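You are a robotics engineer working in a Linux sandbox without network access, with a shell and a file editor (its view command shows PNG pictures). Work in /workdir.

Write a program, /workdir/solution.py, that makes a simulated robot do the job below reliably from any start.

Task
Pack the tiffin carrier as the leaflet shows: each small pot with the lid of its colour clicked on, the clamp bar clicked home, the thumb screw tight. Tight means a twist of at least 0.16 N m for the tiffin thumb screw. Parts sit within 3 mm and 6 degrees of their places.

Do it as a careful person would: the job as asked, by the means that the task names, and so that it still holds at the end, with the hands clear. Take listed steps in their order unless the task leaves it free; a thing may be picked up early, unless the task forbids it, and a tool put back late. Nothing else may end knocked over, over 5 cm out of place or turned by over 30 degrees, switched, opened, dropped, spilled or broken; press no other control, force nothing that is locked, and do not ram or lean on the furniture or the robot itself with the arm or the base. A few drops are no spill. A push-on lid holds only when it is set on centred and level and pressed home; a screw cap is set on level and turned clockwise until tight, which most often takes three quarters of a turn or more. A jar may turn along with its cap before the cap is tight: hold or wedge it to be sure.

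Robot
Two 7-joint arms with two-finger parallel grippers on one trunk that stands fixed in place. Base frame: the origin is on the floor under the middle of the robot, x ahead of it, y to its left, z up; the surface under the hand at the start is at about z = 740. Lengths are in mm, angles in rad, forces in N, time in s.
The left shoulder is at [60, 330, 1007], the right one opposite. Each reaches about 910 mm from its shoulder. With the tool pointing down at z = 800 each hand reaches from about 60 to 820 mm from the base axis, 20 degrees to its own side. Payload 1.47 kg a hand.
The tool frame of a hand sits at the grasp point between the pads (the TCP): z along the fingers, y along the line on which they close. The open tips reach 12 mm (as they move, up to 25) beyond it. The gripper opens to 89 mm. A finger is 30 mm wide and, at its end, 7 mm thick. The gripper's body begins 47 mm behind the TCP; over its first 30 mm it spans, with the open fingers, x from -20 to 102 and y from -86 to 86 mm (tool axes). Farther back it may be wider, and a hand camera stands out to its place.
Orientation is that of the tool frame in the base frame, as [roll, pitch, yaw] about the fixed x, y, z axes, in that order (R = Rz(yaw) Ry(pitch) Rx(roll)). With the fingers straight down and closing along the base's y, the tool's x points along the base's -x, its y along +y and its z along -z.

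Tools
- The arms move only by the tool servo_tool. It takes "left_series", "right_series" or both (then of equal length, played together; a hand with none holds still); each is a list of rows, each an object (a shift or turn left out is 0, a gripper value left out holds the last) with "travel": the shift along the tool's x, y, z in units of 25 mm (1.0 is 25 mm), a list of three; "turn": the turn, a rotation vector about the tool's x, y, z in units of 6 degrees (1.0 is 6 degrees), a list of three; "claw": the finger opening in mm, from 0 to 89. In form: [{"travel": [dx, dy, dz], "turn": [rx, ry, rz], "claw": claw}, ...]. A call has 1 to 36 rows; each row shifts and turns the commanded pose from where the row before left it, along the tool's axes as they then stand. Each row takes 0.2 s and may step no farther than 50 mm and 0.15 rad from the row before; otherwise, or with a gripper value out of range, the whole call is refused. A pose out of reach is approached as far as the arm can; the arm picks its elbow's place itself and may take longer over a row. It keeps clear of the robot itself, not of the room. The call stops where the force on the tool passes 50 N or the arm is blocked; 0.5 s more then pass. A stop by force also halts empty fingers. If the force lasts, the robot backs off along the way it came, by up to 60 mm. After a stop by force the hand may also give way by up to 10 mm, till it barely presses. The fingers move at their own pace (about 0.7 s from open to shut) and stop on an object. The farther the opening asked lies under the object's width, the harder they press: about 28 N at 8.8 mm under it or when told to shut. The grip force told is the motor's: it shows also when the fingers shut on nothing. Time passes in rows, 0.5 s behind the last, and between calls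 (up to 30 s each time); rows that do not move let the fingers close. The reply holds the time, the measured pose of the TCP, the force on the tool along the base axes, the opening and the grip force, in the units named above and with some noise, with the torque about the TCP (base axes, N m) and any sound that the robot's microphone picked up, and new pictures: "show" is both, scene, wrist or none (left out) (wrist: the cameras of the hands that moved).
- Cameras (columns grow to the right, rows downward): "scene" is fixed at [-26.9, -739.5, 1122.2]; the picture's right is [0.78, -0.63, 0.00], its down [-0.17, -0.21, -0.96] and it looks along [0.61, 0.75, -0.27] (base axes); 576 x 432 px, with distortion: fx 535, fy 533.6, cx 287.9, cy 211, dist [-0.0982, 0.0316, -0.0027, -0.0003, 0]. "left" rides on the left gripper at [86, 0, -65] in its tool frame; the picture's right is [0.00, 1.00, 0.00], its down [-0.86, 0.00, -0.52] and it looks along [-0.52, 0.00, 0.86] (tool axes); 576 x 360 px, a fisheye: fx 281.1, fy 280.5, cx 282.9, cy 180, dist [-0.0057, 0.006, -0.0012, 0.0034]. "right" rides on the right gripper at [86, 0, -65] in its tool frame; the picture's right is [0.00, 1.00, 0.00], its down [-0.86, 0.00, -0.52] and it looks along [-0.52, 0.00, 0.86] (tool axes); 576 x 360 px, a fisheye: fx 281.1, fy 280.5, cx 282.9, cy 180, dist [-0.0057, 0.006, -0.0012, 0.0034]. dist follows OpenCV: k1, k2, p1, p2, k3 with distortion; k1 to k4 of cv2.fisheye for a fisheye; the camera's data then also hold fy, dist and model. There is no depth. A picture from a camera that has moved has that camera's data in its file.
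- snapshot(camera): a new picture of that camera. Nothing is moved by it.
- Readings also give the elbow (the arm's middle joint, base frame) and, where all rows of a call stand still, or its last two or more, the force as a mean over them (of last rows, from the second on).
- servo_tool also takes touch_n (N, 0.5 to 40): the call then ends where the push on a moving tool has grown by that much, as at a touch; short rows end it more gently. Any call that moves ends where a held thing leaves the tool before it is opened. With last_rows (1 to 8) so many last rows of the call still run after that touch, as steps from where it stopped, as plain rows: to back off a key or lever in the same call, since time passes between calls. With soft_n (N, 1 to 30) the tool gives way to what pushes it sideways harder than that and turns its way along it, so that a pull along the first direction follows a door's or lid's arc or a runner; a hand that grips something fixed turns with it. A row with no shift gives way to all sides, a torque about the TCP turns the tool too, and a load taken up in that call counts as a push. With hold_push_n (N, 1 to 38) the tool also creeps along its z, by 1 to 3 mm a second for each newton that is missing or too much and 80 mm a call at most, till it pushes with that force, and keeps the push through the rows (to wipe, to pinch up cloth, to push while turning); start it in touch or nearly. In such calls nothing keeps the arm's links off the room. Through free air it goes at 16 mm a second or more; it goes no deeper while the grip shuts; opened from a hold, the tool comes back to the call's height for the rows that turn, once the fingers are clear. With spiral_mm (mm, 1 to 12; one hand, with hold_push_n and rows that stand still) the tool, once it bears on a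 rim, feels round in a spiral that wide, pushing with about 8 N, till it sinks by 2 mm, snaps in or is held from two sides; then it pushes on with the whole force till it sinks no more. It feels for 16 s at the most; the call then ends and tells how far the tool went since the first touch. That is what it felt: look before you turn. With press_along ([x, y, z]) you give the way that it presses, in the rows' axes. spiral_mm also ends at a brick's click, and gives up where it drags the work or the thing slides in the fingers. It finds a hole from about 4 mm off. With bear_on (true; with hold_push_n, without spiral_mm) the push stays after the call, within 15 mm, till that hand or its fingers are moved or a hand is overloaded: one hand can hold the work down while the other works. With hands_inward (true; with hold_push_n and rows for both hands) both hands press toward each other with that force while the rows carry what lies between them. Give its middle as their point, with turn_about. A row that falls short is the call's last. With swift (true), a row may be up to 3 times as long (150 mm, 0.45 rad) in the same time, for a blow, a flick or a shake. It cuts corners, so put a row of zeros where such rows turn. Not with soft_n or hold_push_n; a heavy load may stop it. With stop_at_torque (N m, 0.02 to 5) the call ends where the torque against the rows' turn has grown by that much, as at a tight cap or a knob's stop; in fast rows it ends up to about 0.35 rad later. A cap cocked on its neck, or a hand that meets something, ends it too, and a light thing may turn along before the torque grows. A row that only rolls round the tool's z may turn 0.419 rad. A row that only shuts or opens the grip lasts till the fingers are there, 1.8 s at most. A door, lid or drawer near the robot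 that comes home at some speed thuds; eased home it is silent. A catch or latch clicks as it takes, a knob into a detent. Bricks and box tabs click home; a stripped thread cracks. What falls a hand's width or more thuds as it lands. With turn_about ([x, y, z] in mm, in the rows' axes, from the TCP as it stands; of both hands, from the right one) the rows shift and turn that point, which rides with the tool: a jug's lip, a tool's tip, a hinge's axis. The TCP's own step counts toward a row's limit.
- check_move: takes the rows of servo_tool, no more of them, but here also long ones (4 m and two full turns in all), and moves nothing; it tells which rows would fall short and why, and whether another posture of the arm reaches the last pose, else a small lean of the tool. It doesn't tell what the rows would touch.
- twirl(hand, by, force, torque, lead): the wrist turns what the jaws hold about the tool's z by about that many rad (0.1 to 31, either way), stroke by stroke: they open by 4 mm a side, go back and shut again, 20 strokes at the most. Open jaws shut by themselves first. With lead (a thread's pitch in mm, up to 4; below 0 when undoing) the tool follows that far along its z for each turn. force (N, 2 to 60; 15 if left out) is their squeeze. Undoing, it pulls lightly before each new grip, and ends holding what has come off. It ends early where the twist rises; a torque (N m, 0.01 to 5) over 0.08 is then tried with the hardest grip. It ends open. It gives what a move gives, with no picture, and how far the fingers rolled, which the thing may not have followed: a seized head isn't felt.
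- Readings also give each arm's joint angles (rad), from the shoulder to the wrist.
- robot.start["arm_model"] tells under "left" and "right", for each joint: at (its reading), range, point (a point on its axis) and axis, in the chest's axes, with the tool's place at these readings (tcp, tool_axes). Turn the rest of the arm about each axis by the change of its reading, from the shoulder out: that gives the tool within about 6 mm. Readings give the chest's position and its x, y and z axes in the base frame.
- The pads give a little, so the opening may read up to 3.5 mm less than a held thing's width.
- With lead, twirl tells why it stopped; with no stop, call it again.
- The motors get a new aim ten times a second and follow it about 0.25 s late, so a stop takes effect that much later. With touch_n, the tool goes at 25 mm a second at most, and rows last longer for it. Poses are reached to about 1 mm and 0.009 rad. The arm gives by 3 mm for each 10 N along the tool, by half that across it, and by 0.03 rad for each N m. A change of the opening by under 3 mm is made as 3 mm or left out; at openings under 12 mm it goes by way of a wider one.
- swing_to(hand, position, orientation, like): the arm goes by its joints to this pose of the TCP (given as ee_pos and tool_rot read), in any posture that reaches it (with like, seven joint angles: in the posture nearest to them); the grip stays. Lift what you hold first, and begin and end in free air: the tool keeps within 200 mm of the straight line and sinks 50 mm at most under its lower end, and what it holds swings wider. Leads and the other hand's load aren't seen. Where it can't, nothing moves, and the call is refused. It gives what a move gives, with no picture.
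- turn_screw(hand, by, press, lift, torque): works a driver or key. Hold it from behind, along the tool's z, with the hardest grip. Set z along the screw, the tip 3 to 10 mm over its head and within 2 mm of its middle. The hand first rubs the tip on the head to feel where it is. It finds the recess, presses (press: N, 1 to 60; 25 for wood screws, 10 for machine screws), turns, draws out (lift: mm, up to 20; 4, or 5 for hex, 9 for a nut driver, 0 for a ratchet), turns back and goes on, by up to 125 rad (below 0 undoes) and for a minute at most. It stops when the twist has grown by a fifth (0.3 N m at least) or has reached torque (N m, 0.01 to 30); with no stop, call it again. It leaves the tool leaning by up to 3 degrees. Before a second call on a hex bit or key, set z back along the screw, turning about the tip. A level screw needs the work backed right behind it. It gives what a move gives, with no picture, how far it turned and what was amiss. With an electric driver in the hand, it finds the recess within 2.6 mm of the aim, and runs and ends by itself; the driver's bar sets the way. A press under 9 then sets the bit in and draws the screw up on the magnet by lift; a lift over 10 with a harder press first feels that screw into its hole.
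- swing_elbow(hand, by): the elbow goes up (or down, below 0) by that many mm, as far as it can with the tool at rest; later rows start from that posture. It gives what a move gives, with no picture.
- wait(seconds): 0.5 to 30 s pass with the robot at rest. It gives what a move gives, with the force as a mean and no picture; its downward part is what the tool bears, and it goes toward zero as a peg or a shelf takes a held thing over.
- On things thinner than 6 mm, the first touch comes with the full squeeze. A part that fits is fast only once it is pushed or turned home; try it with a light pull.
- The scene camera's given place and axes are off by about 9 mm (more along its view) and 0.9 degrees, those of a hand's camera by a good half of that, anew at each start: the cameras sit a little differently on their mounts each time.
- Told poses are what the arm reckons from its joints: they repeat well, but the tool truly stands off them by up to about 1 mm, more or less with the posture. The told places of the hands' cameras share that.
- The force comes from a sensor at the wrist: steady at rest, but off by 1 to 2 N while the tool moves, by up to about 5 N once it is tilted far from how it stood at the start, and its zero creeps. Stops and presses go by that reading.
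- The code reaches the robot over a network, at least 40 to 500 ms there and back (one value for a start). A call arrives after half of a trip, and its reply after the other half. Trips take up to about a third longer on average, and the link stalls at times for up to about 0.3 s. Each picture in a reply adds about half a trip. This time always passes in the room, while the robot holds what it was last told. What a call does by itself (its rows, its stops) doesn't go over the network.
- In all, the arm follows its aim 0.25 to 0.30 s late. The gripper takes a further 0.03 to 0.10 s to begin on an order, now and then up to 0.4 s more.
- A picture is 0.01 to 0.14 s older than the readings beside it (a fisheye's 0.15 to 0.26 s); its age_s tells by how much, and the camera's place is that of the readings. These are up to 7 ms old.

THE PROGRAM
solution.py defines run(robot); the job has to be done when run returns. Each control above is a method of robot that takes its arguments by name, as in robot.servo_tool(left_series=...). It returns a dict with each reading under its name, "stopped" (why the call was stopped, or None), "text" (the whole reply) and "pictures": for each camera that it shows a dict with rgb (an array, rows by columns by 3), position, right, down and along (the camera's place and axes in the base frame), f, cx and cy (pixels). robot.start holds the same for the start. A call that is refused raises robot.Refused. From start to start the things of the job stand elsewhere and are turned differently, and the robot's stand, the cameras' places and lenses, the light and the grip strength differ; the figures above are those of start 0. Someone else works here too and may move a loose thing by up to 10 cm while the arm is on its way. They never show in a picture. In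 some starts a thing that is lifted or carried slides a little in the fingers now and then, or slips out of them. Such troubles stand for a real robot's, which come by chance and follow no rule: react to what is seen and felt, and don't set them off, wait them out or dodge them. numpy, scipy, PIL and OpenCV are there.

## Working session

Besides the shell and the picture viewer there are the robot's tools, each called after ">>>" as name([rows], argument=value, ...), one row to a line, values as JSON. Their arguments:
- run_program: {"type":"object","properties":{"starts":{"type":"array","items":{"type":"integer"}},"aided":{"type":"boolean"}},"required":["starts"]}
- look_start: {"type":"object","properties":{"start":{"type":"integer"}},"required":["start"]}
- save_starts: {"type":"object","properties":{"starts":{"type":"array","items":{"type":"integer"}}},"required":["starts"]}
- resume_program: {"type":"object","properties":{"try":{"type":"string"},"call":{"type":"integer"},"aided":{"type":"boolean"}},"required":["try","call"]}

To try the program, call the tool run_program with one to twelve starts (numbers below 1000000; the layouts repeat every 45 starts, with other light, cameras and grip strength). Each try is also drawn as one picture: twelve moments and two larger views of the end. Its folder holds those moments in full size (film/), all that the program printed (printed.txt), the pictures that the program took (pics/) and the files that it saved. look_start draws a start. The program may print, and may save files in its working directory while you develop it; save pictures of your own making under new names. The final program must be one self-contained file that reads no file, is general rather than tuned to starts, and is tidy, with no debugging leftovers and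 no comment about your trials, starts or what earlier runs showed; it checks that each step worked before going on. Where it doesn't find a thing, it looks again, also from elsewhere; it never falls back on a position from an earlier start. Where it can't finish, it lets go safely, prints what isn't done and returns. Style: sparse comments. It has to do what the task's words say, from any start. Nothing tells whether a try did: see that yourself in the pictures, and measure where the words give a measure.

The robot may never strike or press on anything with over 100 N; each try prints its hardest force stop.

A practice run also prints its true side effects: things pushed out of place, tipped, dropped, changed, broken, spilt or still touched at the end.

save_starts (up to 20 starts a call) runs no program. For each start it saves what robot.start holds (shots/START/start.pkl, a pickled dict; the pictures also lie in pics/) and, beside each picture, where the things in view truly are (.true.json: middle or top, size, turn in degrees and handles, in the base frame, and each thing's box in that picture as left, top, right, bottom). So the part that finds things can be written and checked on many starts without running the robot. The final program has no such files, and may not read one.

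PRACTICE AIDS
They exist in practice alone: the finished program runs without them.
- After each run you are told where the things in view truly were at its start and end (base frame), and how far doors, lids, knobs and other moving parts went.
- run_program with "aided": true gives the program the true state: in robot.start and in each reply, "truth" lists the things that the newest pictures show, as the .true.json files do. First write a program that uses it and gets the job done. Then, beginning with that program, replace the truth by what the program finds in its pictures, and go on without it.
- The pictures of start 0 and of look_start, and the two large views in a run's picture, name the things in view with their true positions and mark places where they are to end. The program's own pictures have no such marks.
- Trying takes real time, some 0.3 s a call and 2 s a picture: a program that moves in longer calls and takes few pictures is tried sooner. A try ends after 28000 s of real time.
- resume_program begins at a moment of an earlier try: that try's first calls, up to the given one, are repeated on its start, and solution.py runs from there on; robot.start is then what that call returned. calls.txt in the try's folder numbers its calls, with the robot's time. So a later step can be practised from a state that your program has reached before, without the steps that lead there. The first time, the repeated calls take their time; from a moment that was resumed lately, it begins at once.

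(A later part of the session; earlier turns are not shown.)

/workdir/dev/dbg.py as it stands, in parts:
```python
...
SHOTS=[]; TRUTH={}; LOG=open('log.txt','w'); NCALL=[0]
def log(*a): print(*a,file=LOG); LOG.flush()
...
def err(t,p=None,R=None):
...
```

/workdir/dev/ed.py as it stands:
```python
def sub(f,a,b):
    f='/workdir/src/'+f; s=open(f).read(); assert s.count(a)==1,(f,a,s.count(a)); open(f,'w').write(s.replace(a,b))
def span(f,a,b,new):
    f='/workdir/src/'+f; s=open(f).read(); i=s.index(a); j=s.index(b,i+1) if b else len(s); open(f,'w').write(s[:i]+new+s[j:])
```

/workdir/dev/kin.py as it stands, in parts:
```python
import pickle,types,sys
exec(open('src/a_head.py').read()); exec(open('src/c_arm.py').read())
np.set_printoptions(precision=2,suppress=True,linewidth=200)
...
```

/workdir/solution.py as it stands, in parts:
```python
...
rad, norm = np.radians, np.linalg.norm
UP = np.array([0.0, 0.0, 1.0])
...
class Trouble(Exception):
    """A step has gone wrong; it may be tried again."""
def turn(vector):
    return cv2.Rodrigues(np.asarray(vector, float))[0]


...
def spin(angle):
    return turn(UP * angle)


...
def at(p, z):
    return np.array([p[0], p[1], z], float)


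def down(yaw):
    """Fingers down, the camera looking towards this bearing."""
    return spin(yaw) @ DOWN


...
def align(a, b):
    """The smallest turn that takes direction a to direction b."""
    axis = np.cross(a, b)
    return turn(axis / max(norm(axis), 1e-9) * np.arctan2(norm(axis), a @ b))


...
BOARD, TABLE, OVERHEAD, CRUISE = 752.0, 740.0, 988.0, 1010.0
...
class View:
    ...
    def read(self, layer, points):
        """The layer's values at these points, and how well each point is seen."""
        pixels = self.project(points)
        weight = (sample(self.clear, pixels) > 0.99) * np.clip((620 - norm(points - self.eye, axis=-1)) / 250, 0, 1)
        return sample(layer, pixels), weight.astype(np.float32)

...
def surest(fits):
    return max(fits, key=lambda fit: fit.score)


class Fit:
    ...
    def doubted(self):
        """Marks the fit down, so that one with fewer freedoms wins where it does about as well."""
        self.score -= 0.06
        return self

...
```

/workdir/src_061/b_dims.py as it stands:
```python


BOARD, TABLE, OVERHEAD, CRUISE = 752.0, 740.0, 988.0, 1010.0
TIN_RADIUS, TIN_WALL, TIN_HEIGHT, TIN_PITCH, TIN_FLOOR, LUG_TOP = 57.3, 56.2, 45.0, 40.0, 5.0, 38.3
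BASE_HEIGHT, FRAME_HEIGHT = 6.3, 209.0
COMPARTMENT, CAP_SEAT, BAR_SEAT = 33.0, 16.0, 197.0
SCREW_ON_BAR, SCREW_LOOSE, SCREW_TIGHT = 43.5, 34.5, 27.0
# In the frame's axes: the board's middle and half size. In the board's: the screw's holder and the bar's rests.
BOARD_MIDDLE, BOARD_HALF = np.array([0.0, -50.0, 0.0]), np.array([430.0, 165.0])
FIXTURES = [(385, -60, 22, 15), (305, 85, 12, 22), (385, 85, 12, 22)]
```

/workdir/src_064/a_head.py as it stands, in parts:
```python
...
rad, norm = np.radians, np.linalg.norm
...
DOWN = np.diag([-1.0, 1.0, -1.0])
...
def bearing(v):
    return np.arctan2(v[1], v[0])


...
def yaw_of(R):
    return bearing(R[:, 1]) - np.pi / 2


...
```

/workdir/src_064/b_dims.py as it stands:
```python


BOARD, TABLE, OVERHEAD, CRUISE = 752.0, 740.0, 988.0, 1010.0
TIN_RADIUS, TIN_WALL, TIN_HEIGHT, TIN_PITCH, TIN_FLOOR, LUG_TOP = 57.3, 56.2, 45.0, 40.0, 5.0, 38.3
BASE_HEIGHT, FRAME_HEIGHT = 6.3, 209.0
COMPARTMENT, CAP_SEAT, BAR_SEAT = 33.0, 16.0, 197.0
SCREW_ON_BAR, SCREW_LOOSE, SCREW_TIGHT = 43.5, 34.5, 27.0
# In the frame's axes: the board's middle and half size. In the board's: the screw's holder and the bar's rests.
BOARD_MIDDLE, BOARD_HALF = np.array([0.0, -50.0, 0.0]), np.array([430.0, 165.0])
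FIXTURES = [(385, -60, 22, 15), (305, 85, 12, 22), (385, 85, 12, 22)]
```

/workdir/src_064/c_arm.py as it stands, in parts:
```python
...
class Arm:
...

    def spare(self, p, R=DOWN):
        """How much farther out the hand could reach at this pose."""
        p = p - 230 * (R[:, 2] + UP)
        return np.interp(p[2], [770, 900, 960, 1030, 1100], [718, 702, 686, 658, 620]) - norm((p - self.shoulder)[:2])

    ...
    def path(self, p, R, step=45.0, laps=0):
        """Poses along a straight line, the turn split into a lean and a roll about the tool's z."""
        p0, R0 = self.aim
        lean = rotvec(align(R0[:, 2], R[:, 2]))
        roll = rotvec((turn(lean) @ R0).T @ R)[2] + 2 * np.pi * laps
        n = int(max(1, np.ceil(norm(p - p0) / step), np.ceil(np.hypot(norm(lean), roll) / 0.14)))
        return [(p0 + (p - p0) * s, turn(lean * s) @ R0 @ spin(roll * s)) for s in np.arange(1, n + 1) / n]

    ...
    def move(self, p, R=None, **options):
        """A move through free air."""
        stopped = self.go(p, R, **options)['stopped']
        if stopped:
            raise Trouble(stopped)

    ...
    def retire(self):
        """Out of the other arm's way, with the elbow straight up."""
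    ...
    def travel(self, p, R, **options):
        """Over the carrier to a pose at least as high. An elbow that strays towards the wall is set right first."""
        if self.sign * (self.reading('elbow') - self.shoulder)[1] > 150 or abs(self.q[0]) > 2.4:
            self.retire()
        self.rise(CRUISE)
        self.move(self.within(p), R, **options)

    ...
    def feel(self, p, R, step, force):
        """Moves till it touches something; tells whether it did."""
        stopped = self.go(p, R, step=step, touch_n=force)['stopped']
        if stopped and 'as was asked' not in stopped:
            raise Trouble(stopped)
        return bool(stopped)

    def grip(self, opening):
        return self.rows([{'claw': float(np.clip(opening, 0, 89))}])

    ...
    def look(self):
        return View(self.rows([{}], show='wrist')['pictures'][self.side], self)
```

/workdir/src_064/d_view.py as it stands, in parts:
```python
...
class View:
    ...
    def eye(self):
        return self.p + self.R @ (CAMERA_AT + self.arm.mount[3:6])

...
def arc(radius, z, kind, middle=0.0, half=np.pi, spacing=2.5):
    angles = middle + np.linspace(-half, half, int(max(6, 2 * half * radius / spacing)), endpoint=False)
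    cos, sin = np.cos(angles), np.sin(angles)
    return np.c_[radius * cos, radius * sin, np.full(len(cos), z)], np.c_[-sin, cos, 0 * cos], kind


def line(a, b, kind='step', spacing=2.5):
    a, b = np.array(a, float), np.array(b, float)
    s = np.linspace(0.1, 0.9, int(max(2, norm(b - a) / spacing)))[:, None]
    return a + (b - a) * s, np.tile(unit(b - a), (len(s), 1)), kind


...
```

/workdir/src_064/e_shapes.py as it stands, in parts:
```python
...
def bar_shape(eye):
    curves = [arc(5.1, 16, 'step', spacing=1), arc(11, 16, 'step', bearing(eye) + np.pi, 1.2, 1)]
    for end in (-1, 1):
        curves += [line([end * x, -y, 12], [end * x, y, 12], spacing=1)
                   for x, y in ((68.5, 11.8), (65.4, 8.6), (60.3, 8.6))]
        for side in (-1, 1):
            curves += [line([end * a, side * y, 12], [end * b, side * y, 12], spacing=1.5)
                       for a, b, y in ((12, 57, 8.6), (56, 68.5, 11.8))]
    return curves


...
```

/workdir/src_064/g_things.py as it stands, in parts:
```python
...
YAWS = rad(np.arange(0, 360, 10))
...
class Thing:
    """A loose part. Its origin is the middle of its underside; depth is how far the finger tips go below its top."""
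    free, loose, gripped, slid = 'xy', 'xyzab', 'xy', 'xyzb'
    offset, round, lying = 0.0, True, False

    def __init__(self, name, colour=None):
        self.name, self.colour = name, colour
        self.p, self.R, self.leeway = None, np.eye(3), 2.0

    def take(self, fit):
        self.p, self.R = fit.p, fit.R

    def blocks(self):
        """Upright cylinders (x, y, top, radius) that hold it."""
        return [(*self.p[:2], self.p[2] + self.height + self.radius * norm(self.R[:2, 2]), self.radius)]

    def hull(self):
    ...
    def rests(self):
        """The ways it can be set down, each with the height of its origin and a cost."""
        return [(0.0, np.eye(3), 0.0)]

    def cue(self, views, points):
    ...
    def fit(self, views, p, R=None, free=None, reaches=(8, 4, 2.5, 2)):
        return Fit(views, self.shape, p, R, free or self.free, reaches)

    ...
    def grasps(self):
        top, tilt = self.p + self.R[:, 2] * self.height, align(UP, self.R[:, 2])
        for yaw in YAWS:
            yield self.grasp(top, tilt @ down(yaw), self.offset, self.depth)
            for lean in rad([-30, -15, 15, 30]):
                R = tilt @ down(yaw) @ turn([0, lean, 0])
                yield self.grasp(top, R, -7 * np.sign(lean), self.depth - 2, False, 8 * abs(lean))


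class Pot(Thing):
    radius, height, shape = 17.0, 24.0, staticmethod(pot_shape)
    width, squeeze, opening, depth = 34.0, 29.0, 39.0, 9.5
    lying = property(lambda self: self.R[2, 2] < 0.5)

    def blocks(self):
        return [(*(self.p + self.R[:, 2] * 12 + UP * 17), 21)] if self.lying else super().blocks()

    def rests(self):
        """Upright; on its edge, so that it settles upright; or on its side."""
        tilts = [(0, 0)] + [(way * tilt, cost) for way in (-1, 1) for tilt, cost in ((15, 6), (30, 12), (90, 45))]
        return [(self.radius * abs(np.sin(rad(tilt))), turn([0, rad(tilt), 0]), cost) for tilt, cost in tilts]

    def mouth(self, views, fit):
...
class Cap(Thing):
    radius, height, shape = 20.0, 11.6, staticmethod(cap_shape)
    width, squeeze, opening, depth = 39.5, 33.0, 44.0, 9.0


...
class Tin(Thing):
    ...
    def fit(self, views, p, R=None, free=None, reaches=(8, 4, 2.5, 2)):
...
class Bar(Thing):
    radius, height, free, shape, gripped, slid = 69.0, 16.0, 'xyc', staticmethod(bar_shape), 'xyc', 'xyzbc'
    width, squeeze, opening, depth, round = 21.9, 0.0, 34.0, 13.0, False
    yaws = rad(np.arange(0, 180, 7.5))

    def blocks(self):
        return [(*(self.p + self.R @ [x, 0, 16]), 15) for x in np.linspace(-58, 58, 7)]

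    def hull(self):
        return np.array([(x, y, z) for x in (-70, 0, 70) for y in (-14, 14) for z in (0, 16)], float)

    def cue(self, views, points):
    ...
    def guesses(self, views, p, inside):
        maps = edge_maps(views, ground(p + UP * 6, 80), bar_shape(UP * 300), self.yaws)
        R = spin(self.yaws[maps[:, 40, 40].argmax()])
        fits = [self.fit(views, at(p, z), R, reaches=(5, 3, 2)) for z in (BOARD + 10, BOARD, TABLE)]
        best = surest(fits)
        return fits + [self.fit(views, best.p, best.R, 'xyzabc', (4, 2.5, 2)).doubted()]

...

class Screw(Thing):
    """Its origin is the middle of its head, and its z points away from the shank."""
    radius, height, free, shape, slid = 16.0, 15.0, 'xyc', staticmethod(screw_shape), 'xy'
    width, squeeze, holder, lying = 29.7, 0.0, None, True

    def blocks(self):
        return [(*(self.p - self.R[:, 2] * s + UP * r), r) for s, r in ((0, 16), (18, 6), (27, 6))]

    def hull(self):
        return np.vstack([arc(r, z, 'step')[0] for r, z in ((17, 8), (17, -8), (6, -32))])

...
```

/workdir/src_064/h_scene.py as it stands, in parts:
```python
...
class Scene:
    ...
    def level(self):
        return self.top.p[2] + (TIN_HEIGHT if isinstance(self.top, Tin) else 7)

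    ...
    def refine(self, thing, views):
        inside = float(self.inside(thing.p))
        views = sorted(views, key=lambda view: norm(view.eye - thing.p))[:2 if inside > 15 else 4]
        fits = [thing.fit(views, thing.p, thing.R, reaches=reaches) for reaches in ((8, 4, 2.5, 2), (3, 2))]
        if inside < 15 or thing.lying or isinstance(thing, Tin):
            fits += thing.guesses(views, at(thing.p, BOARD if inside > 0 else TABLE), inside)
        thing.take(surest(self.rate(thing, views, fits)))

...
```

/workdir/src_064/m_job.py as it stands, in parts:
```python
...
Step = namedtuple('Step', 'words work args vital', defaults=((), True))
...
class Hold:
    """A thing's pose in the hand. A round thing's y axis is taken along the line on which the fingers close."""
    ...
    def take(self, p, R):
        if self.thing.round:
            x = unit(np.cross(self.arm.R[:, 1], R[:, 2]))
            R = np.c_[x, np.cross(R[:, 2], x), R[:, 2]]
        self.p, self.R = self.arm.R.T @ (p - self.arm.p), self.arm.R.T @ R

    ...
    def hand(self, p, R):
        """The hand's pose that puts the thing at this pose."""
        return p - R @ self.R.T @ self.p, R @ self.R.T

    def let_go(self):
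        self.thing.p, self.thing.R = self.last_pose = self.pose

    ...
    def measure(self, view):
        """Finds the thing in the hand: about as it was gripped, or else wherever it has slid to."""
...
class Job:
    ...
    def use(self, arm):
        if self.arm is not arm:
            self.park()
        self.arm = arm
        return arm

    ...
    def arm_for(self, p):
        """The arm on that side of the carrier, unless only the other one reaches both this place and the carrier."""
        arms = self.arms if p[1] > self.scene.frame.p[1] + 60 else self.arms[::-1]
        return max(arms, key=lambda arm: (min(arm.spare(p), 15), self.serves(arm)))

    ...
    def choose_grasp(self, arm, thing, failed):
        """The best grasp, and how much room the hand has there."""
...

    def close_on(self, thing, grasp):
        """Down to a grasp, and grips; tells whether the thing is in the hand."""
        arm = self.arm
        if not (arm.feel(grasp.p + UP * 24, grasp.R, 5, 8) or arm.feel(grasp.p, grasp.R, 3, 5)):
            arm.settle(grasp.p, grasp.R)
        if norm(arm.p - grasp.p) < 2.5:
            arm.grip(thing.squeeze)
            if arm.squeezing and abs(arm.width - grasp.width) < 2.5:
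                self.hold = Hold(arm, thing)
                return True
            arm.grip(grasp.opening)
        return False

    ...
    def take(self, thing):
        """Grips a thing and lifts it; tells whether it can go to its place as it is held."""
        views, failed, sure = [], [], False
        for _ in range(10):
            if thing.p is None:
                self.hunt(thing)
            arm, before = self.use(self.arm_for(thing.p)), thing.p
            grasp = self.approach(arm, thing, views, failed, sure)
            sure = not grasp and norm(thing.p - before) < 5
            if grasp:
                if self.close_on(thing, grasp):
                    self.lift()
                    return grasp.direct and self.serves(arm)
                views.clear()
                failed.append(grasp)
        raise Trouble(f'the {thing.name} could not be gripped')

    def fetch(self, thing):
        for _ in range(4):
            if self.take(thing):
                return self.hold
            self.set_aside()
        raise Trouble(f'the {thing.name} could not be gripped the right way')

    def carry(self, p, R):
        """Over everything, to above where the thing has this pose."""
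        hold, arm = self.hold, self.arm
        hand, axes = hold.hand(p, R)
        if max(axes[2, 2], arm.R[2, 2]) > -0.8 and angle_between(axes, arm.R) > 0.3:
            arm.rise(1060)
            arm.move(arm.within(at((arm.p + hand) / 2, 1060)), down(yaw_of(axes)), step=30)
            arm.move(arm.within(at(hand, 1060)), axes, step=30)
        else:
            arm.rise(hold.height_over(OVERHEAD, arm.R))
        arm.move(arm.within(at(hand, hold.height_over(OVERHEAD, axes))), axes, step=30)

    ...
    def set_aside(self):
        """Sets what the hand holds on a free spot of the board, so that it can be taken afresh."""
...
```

View /workdir/dev/b.png

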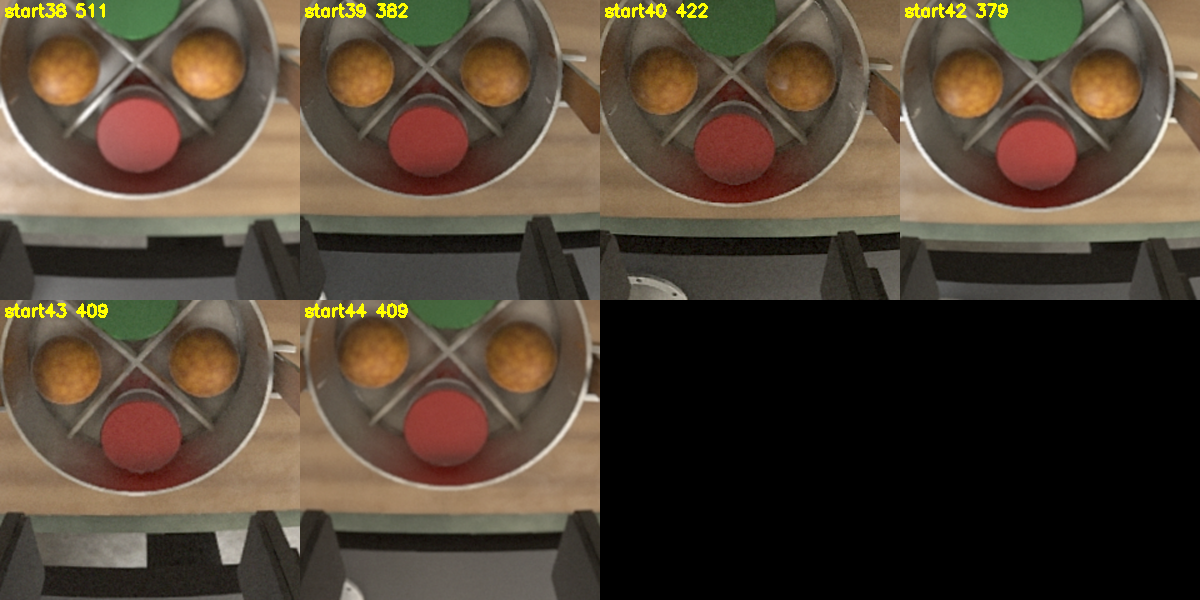

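View /workdir/dev/a.png

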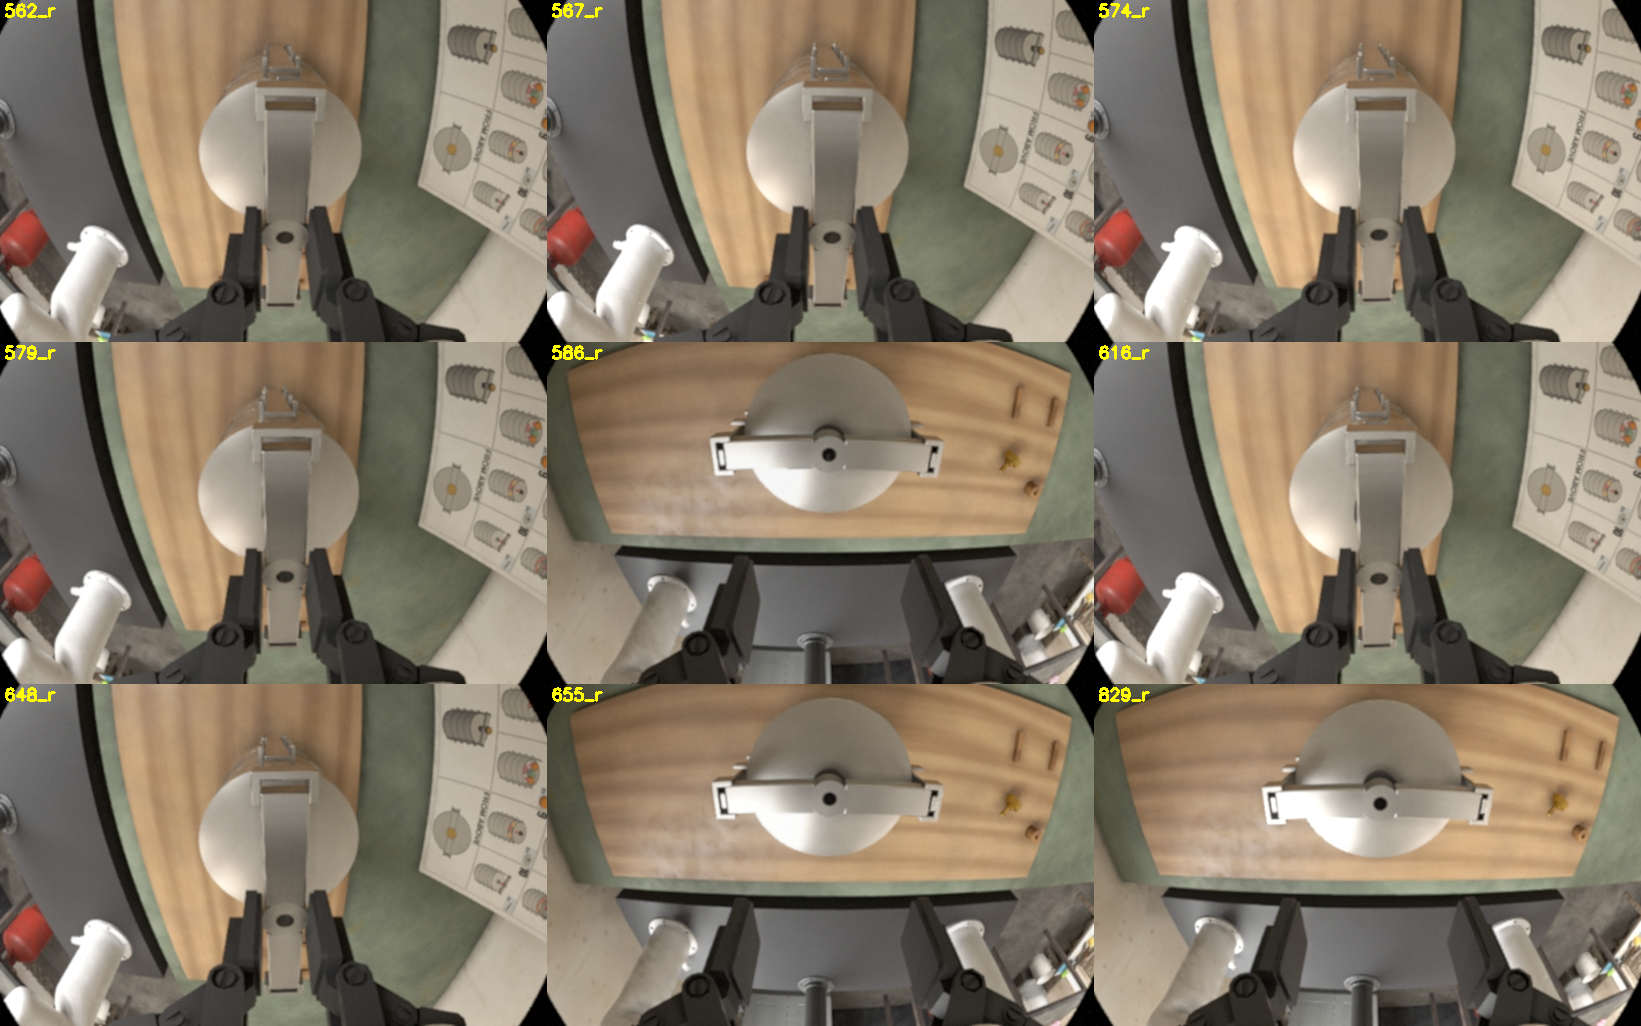

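```bash
cd /workdir && cat dev/ed.py && python3 - <<'E'
import sys; sys.path.insert(0,'dev'); from ed import *
sub('b_dims.py',"BASE_HEIGHT, FRAME_HEIGHT","MEETING = np.array([400.0, -90.0, 1090.0])\nBASE_HEIGHT, FRAME_HEIGHT")
sub('e_shapes.py','''    curves = [arc(5.1, 16, 'step', spacing=1), arc(11, 16, 'step', bearing(eye) + np.pi, 1.2, 1)]
    for end in (-1, 1):
        curves += [line([end * x, -y, 12], [end * x, y, 12], spacing=1)
                   for x, y in ((68.5, 11.8), (65.4, 8.6), (60.3, 8.6))]
        for side in (-1, 1):
            curves += [line([end * a, side * y, 12], [end * b, side * y, 12], spacing=1.5)
''','''    """The boss stands out above, and is flush below."""
    boss, face = (16, 12) if eye[2] > 0 else (0, 0)
    curves = [arc(5.1, boss, 'step', spacing=1), arc(11, boss, 'step', bearing(eye) + np.pi, 1.2, 1)]
    for end in (-1, 1):
        curves += [line([end * x, -y, face], [end * x, y, face], spacing=1)
                   for x, y in ((68.5, 11.8), (65.4, 8.6), (60.3, 8.6))]
        for side in (-1, 1):
            curves += [line([end * a, side * y, face], [end * b, side * y, face], spacing=1.5)
''')
sub('g_things.py','''    offset, round, lying = 0.0, True, False

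''','''    offset, round, lying, turnable = 0.0, True, False, False
    inverted = property(lambda self: self.turnable and self.R[2, 2] < -0.5)

''')
sub('g_things.py','''    def blocks(self):
        """Upright cylinders (x, y, top, radius) that hold it."""
        return [(*self.p[:2], self.p[2] + self.height + self.radius * norm(self.R[:2, 2]), self.radius)]
''','''    def overturned(self, p, R):
        return p + R[:, 2] * self.height, R @ DOWN

    def upper(self):
        """The middle of the face that is up, and axes with z out of it."""
        p, R = self.overturned(self.p, self.R) if self.inverted else (self.p, self.R)
        return p + R[:, 2] * self.height, R

    def blocks(self):
        """Upright cylinders (x, y, top, radius) that hold it."""
        return [(*self.p[:2], self.upper()[0][2] + self.radius * (1 * norm(self.R[:2, 2])), self.radius)]
''')
E
git status 2>/dev/null | head -1; grep -n "1 \* norm" src/g_things.py
```

```text
def sub(f,a,b):
    f='/workdir/src/'+f; s=open(f).read(); assert s.count(a)==1,(f,a,s.count(a)); open(f,'w').write(s.replace(a,b))
def span(f,a,b,new):
    f='/workdir/src/'+f; s=open(f).read(); i=s.index(a); j=s.index(b,i+1) if b else len(s); open(f,'w').write(s[:i]+new+s[j:])
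32:        return [(*self.p[:2], self.upper()[0][2] + self.radius * (1 * norm(self.R[:2, 2])), self.radius)]
```

```bash
cd /workdir && python3 - <<'E'
import sys; sys.path.insert(0,'dev'); from ed import *
sub('g_things.py',"self.radius * (1 * norm(self.R[:2, 2]))","self.radius * norm(self.R[:2, 2])")
sub('g_things.py',"        return [(0.0, np.eye(3), 0.0)]\n","        return [(0.0, np.eye(3), 0.0)] + [(self.height, DOWN, 45.0)] * self.turnable\n")
sub('g_things.py','''        top, tilt = self.p + self.R[:, 2] * self.height, align(UP, self.R[:, 2])
        for yaw in YAWS:
''','''        top, axes = self.upper()
        tilt = align(UP, axes[:, 2])
        for yaw in YAWS:
''')
sub('g_things.py','''                yield self.grasp(top, R, -7 * np.sign(lean), self.depth - 2, False, 8 * abs(lean))

''','''                yield self.grasp(top, R, -7 * np.sign(lean), self.depth - 2, False, 8 * abs(lean))

    def second_grasp(self, R):
        """By its top, clear of the fingers of a hand that holds it from below."""
        return self.grasp(self.p + self.R[:, 2] * self.height, R, 0, self.depth)

''')
sub('g_things.py','''    width, squeeze, opening, depth = 34.0, 29.0, 39.0, 9.5
    lying = property(lambda self: self.R[2, 2] < 0.5)
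''','''    width, squeeze, opening, depth, turnable = 34.0, 29.0, 39.0, 9.5, True
    lying = property(lambda self: abs(self.R[2, 2]) < 0.5)
''')
sub('g_things.py','''        """Upright; on its edge, so that it settles upright; or on its side."""
        tilts = [(0, 0)] + [(way * tilt, cost) for way in (-1, 1) for tilt, cost in ((15, 6), (30, 12), (90, 45))]
        return [(self.radius * abs(np.sin(rad(tilt))), turn([0, rad(tilt), 0]), cost) for tilt, cost in tilts]
''','''        """Also on its edge, so that it settles upright, or on its side."""
        return super().rests() + [(self.radius * np.sin(rad(tilt)), turn([0, way * rad(tilt), 0]), cost)
                                  for way in (-1, 1) for tilt, cost in ((15, 6), (30, 12), (90, 45))]
''')
sub('g_things.py',"    width, squeeze, opening, depth = 39.5, 33.0, 44.0, 9.0\n","    width, squeeze, opening, depth, turnable = 39.5, 33.0, 44.0, 9.0, True\n")
sub('g_things.py',"depth, round = 21.9, 0.0, 34.0, 13.0, False\n","depth, round, turnable = 21.9, 0.0, 34.0, 13.0, False, True\n")
sub('g_things.py',"        return [(*(self.p + self.R @ [x, 0, 16]), 15) for x in np.linspace(-58, 58, 7)]\n",
"        return [(*(self.upper()[0] + self.R[:, 0] * x), 15) for x in np.linspace(-58, 58, 7)]\n")
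span('g_things.py','''        fits = [self.fit(views, at(p, z), R, reaches=(5, 3, 2)) for z in (BOARD + 10, BOARD, TABLE)]''','\n\nclass Screw','''        fits = []
        for axes, levels in ((R, (BOARD + 10, BOARD, TABLE)), (R @ DOWN, (BOARD + 22, BOARD + 16, TABLE + 16))):
            fits += [self.fit(views, at(p, z), axes, reaches=(5, 3, 2)) for z in levels]
            best = surest(fits[-3:])
            fits.append(self.fit(views, best.p, best.R, 'xyzabc', (4, 2.5, 2)).doubted())
        return fits

    def grasps(self):
        top, axes = self.upper()
        for yaw in (0, np.pi):
            for lean in rad([0, -20, 20]):
                R = axes @ down(yaw) @ turn([0, lean, 0])
                yield self.grasp(top, R, 0, self.depth - 15 * abs(lean), not lean, 8 * abs(lean))

    def second_grasp(self, R):
        return self.grasp(self.p + self.R[:, 2] * self.height, R, 36, self.depth, width=17.5)
''')
sub('m_job.py','''    def close_on(self, thing, grasp):
        """Down to a grasp, and grips; tells whether the thing is in the hand."""
        arm = self.arm
        if not (arm.feel(grasp.p + UP * 24, grasp.R, 5, 8)''','''    def close_on(self, arm, thing, grasp, back=UP):
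        """The last of the way to a grasp, and grips; tells whether the thing is in this hand."""
        if not (arm.feel(grasp.p + back * 24, grasp.R, 5, 8)''')
sub('m_job.py',"                self.hold = Hold(arm, thing)\n","                self.arm, self.hold = arm, Hold(arm, thing)\n")
s=open('src/m_job.py').read(); s=s.replace("self.close_on(thing, grasp)","self.close_on(arm, thing, grasp)"); open('src/m_job.py','w').write(s)
span('m_job.py','''    def fetch(self, thing):''','    def carry(','''    def turn_over(self):
        """Passes a thing that is upside down to the other hand; both are level and face each other."""
        hold, giver = self.hold, self.arm
        thing, taker = hold.thing, self.right if giver is self.left else self.left
        giver.travel(MEETING, down(giver.sign * np.pi / 2))
        giver.move(MEETING, giver.level(0))
        hold.measure(giver.look())
        hold.let_go()
        grasp = thing.second_grasp(taker.level(np.pi / 2 * thing.round))
        back = -grasp.R[:, 2]
        try:
            taker.travel(grasp.p + back * 160, grasp.R, claw=grasp.opening)
            taker.move(grasp.p + back * 45, grasp.R, step=20)
            if self.close_on(taker, thing, grasp, back):
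                giver.grip(hold.width + 14)
        finally:
            idle = giver if self.arm is taker else taker
            idle.move(idle.p - idle.R[:, 2] * 120, step=10)
            idle.retire()

    def fetch(self, thing):
        for _ in range(5):
            if self.take(thing):
                if not thing.inverted:
                    return self.hold
                self.turn_over()
            self.set_aside()
        raise Trouble(f'the {thing.name} could not be gripped the right way')

''')
sub('c_arm.py','''    def spare(self, p, R=DOWN):''','''    def level(self, roll):
        """The fingers pointing across to the other arm's side; the camera above them, or rolled away from the trunk."""
        return down(self.sign * np.pi / 2) @ turn([0, np.pi / 2, 0]) @ spin(self.sign * roll)

    def spare(self, p, R=DOWN):''')
sub('h_scene.py','''        fits = [thing.fit(views, thing.p, thing.R, reaches=reaches) for reaches in ((8, 4, 2.5, 2), (3, 2))]
''','''        poses = [(thing.p, thing.R)] + [thing.overturned(thing.p, thing.R)] * (thing.turnable and not thing.lying)
        fits = [thing.fit(views, *pose, reaches=reaches) for pose in poses for reaches in ((8, 4, 2.5, 2), (3, 2))]
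''')
E
python3 dev/mk.py final && python3 - <<'E'
import sys; sys.path.insert(0,'/workdir')
import solution as S, numpy as np
np.set_printoptions(precision=2,suppress=True)
class A: pass
for sign in (1,-1):
    a=A(); a.sign=sign
    for r in (0,np.pi/2):
        R=S.Arm.level(a,r); print(sign,r,'x',R[:,0],'y',R[:,1],'z',R[:,2])
E
ls runs | tail -32 | tr '\n' ' '; sed -n 1,30p dev/t28.py
```

```text
1 0 x [-0. -0.  1.] y [-1.  0.  0.] z [-0. -1. -0.]
1 1.5707963267948966 x [-1.  0.  0.] y [-0.  0. -1.] z [-0. -1. -0.]
-1 0 x [-0.  0.  1.] y [1. 0. 0.] z [-0.  1. -0.]
-1 1.5707963267948966 x [-1. -0.  0.] y [0. 0. 1.] z [-0.  1. -0.]
059_start28 060_start118 060_start141 060_start145 060_start154 060_start157 060_start193 060_start194 060_start73 061_start31 061_start32 061_start33 061_start34 061_start35 061_start36 061_start37 062_start34 063_start124 063_start126 063_start163 063_start186 063_start76 063_start78 063_start79 063_start81 064_start38 064_start39 064_start40 064_start41 064_start42 064_start43 064_start44 from t1 import *
from PIL import Image
V=views('059_start28'); print(len(V))
pot=Pot('chutney pot','green')
def pat(view,fit,way):
    disc = ground(np.zeros(3), 10).reshape(-1, 3); disc=disc[norm(disc, axis=1) < 10.1]; slopes=disc+UP
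    middle = fit.p + fit.R[:, 2] * (12.9 + 12 * way)
    light, weight = view.read(view.colour[..., 0], (middle + disc @ fit.R.T)[None])
    return np.std(light[0] - slopes @ np.linalg.lstsq(slopes, light[0], rcond=None)[0])/(light.mean()+5), light.mean(), way * unit(view.eye - middle) @ fit.R[:, 2]
tiles=[]
for k in range(51,57):
    v=V[k]; c=np.array(v.truth['chutney pot']['centre'])
    fits=pot.guesses([v],at(c,752),10 if c[0]>300 else -30)
    rows=[(f.score*pot.likeness([v],f),f.score,(f.p+f.R[:,2]*12).round(1),f.R[:,2].round(2),round(pot.mouth([v],f),2),f) for f in fits]
    rows.sort(key=lambda r:-r[0]); print(k,c)
    for r in rows[:1]+[r for r in rows if r[3]@rows[0][3]<-0.8][:1]+[r for r in rows if r[3][2]>.5][:1]:
        f=r[-1]; way=1 if (v.eye-f.p)@f.R[:,2]>0 else -1
        print('   %.2f %.2f'%r[:2],*r[2:5],np.round(pat(v,f,way),3))
    f=rows[0][-1]
    tiles.append(np.clip(overlay(v,pot_shape,f.R,f.p,k=4,box=300)*1.5,0,255).astype(np.uint8))
Image.fromarray(np.vstack([np.hstack(tiles[:3]),np.hstack(tiles[3:6])])).save('dev/a.png')
```

```bash
cd /workdir && python3 - <<'E'
import sys; sys.path.insert(0,'dev'); from ed import *
sub('c_arm.py',"@ spin(self.sign * roll)","@ spin(-self.sign * roll)")
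E
cat > dev/exp.py <<'E'

def flip(job,t):
    for _ in range(4):
        if job.take(t) : break
        job.set_aside()
    h=job.hold; h.p,h.R=t.overturned(h.p,h.R)
    job.turn_over(); log('    turned',job.hold is not h, job.hold.p, job.hold.R[:,2])
    job.set_aside(); log('    flipped',t.name,err(t))
def looks(job,t):
    p,R=t.p,t.R
    arm=job.use(job.arm_for(t.p))
    for yaw in (0,):
        g,_=job.choose_grasp(arm,t,[])
        arm.travel(at(g.p,CRUISE),down(yaw_of(g.R)),claw=g.opening)
        arm.look()
        for h in (95,38):
            arm.move(g.p+UP*h,g.R); arm.look(); log('    LOOK',t.name,h,len(SHOTS)-1)
def _steps(job):
    s=job.scene; T=[s.bar]+s.caps+s.pots
    return [Step('survey',job.survey)]+[Step('flip '+t.name,lambda t:flip(job,t),(t,)) for t in T]+[Step('look '+t.name,lambda t:looks(job,t),(t,)) for t in T]
E
EXP=1 python3 dev/mk.py
```

```text
(no output)
```

>>> run_program(starts=[86], aided=true)

```text
start 86: the program ran to its end; ended at 632 s after 295 calls; force stops 0; side effects: none; picture: runs/065_start86/film.png
truly, at the start (base frame, mm): rice tin middle [510.0, 140.0, 774.0], turned 175.0 degrees; dal tin middle [485.0, 340.0, 774.0], turned -90.0 degrees; egg curry tin middle [319.0, 369.0, 774.0], turned -19.0 degrees; divided tin middle [309.0, 174.0, 774.0], turned 138.0 degrees; chutney pot middle [205.0, -53.0, 757.0], turned -94.0 degrees; laddoo middle [322.0, -88.0, 768.0], turned 23.0 degrees; pickle pot middle [325.0, -214.0, 764.0], turned 20.0 degrees; laddoo middle [406.0, -432.0, 768.0], turned -153.0 degrees; tiffin lid middle [563.0, -185.0, 765.0], turned 60.0 degrees; chutney pot lid middle [320.0, 16.0, 758.0], turned -110.0 degrees; pickle pot lid middle [316.0, -370.0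, 758.0], turned 56.0 degrees; tiffin clamp bar middle [485.0, -355.0, 770.0], turned -90.0 degrees; tiffin thumb screw middle [384.0, -309.0, 767.0], turned 117.0 degrees; tiffin frame middle [450.0, -10.0, 856.0], turned -90.0 degrees; tiffin parts board middle [400.0, -10.0, 757.0], turned -90.0 degrees; tiffin leaflet middle [782.0, 55.0, 873.0], turned -86.0 degrees
truly, at the end (base frame, mm): rice tin middle [510.0, 140.0, 774.0], turned 175.0 degrees; dal tin middle [485.0, 340.0, 774.0], turned -90.0 degrees; egg curry tin middle [319.0, 369.0, 774.0], turned -19.0 degrees; divided tin middle [308.0, 174.0, 774.0], turned 138.0 degrees; chutney pot middle [297.0, 70.0, 764.0], turned 53.0 degrees; laddoo middle [322.0, -88.0, 768.0], turned 23.0 degrees; pickle pot middle [408.0, -152.0, 764.0], turned -92.0 degrees; laddoo middle [406.0, -432.0, 768.0], turned -153.0 degrees; tiffin lid middle [563.0, -185.0, 765.0], turned 60.0 degrees; chutney pot lid middle [281.0, 7.0, 758.0], turned 42.0 degrees; pickle pot lid middle [425.0, 230.0, 758.0], turned -128.0 degrees; tiffin clamp bar middle [323.0, -200.0, 760.0], turned -27.0 degrees; tiffin thumb screw middle [386.0, -307.0, 767.0], turned 52.0 degrees
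  !! set_aside
  !! set_aside
  !! set_aside
  !! set_aside
  !! set_aside
  !! set_aside
steps done 11 calls 295 shots 56 543s
```

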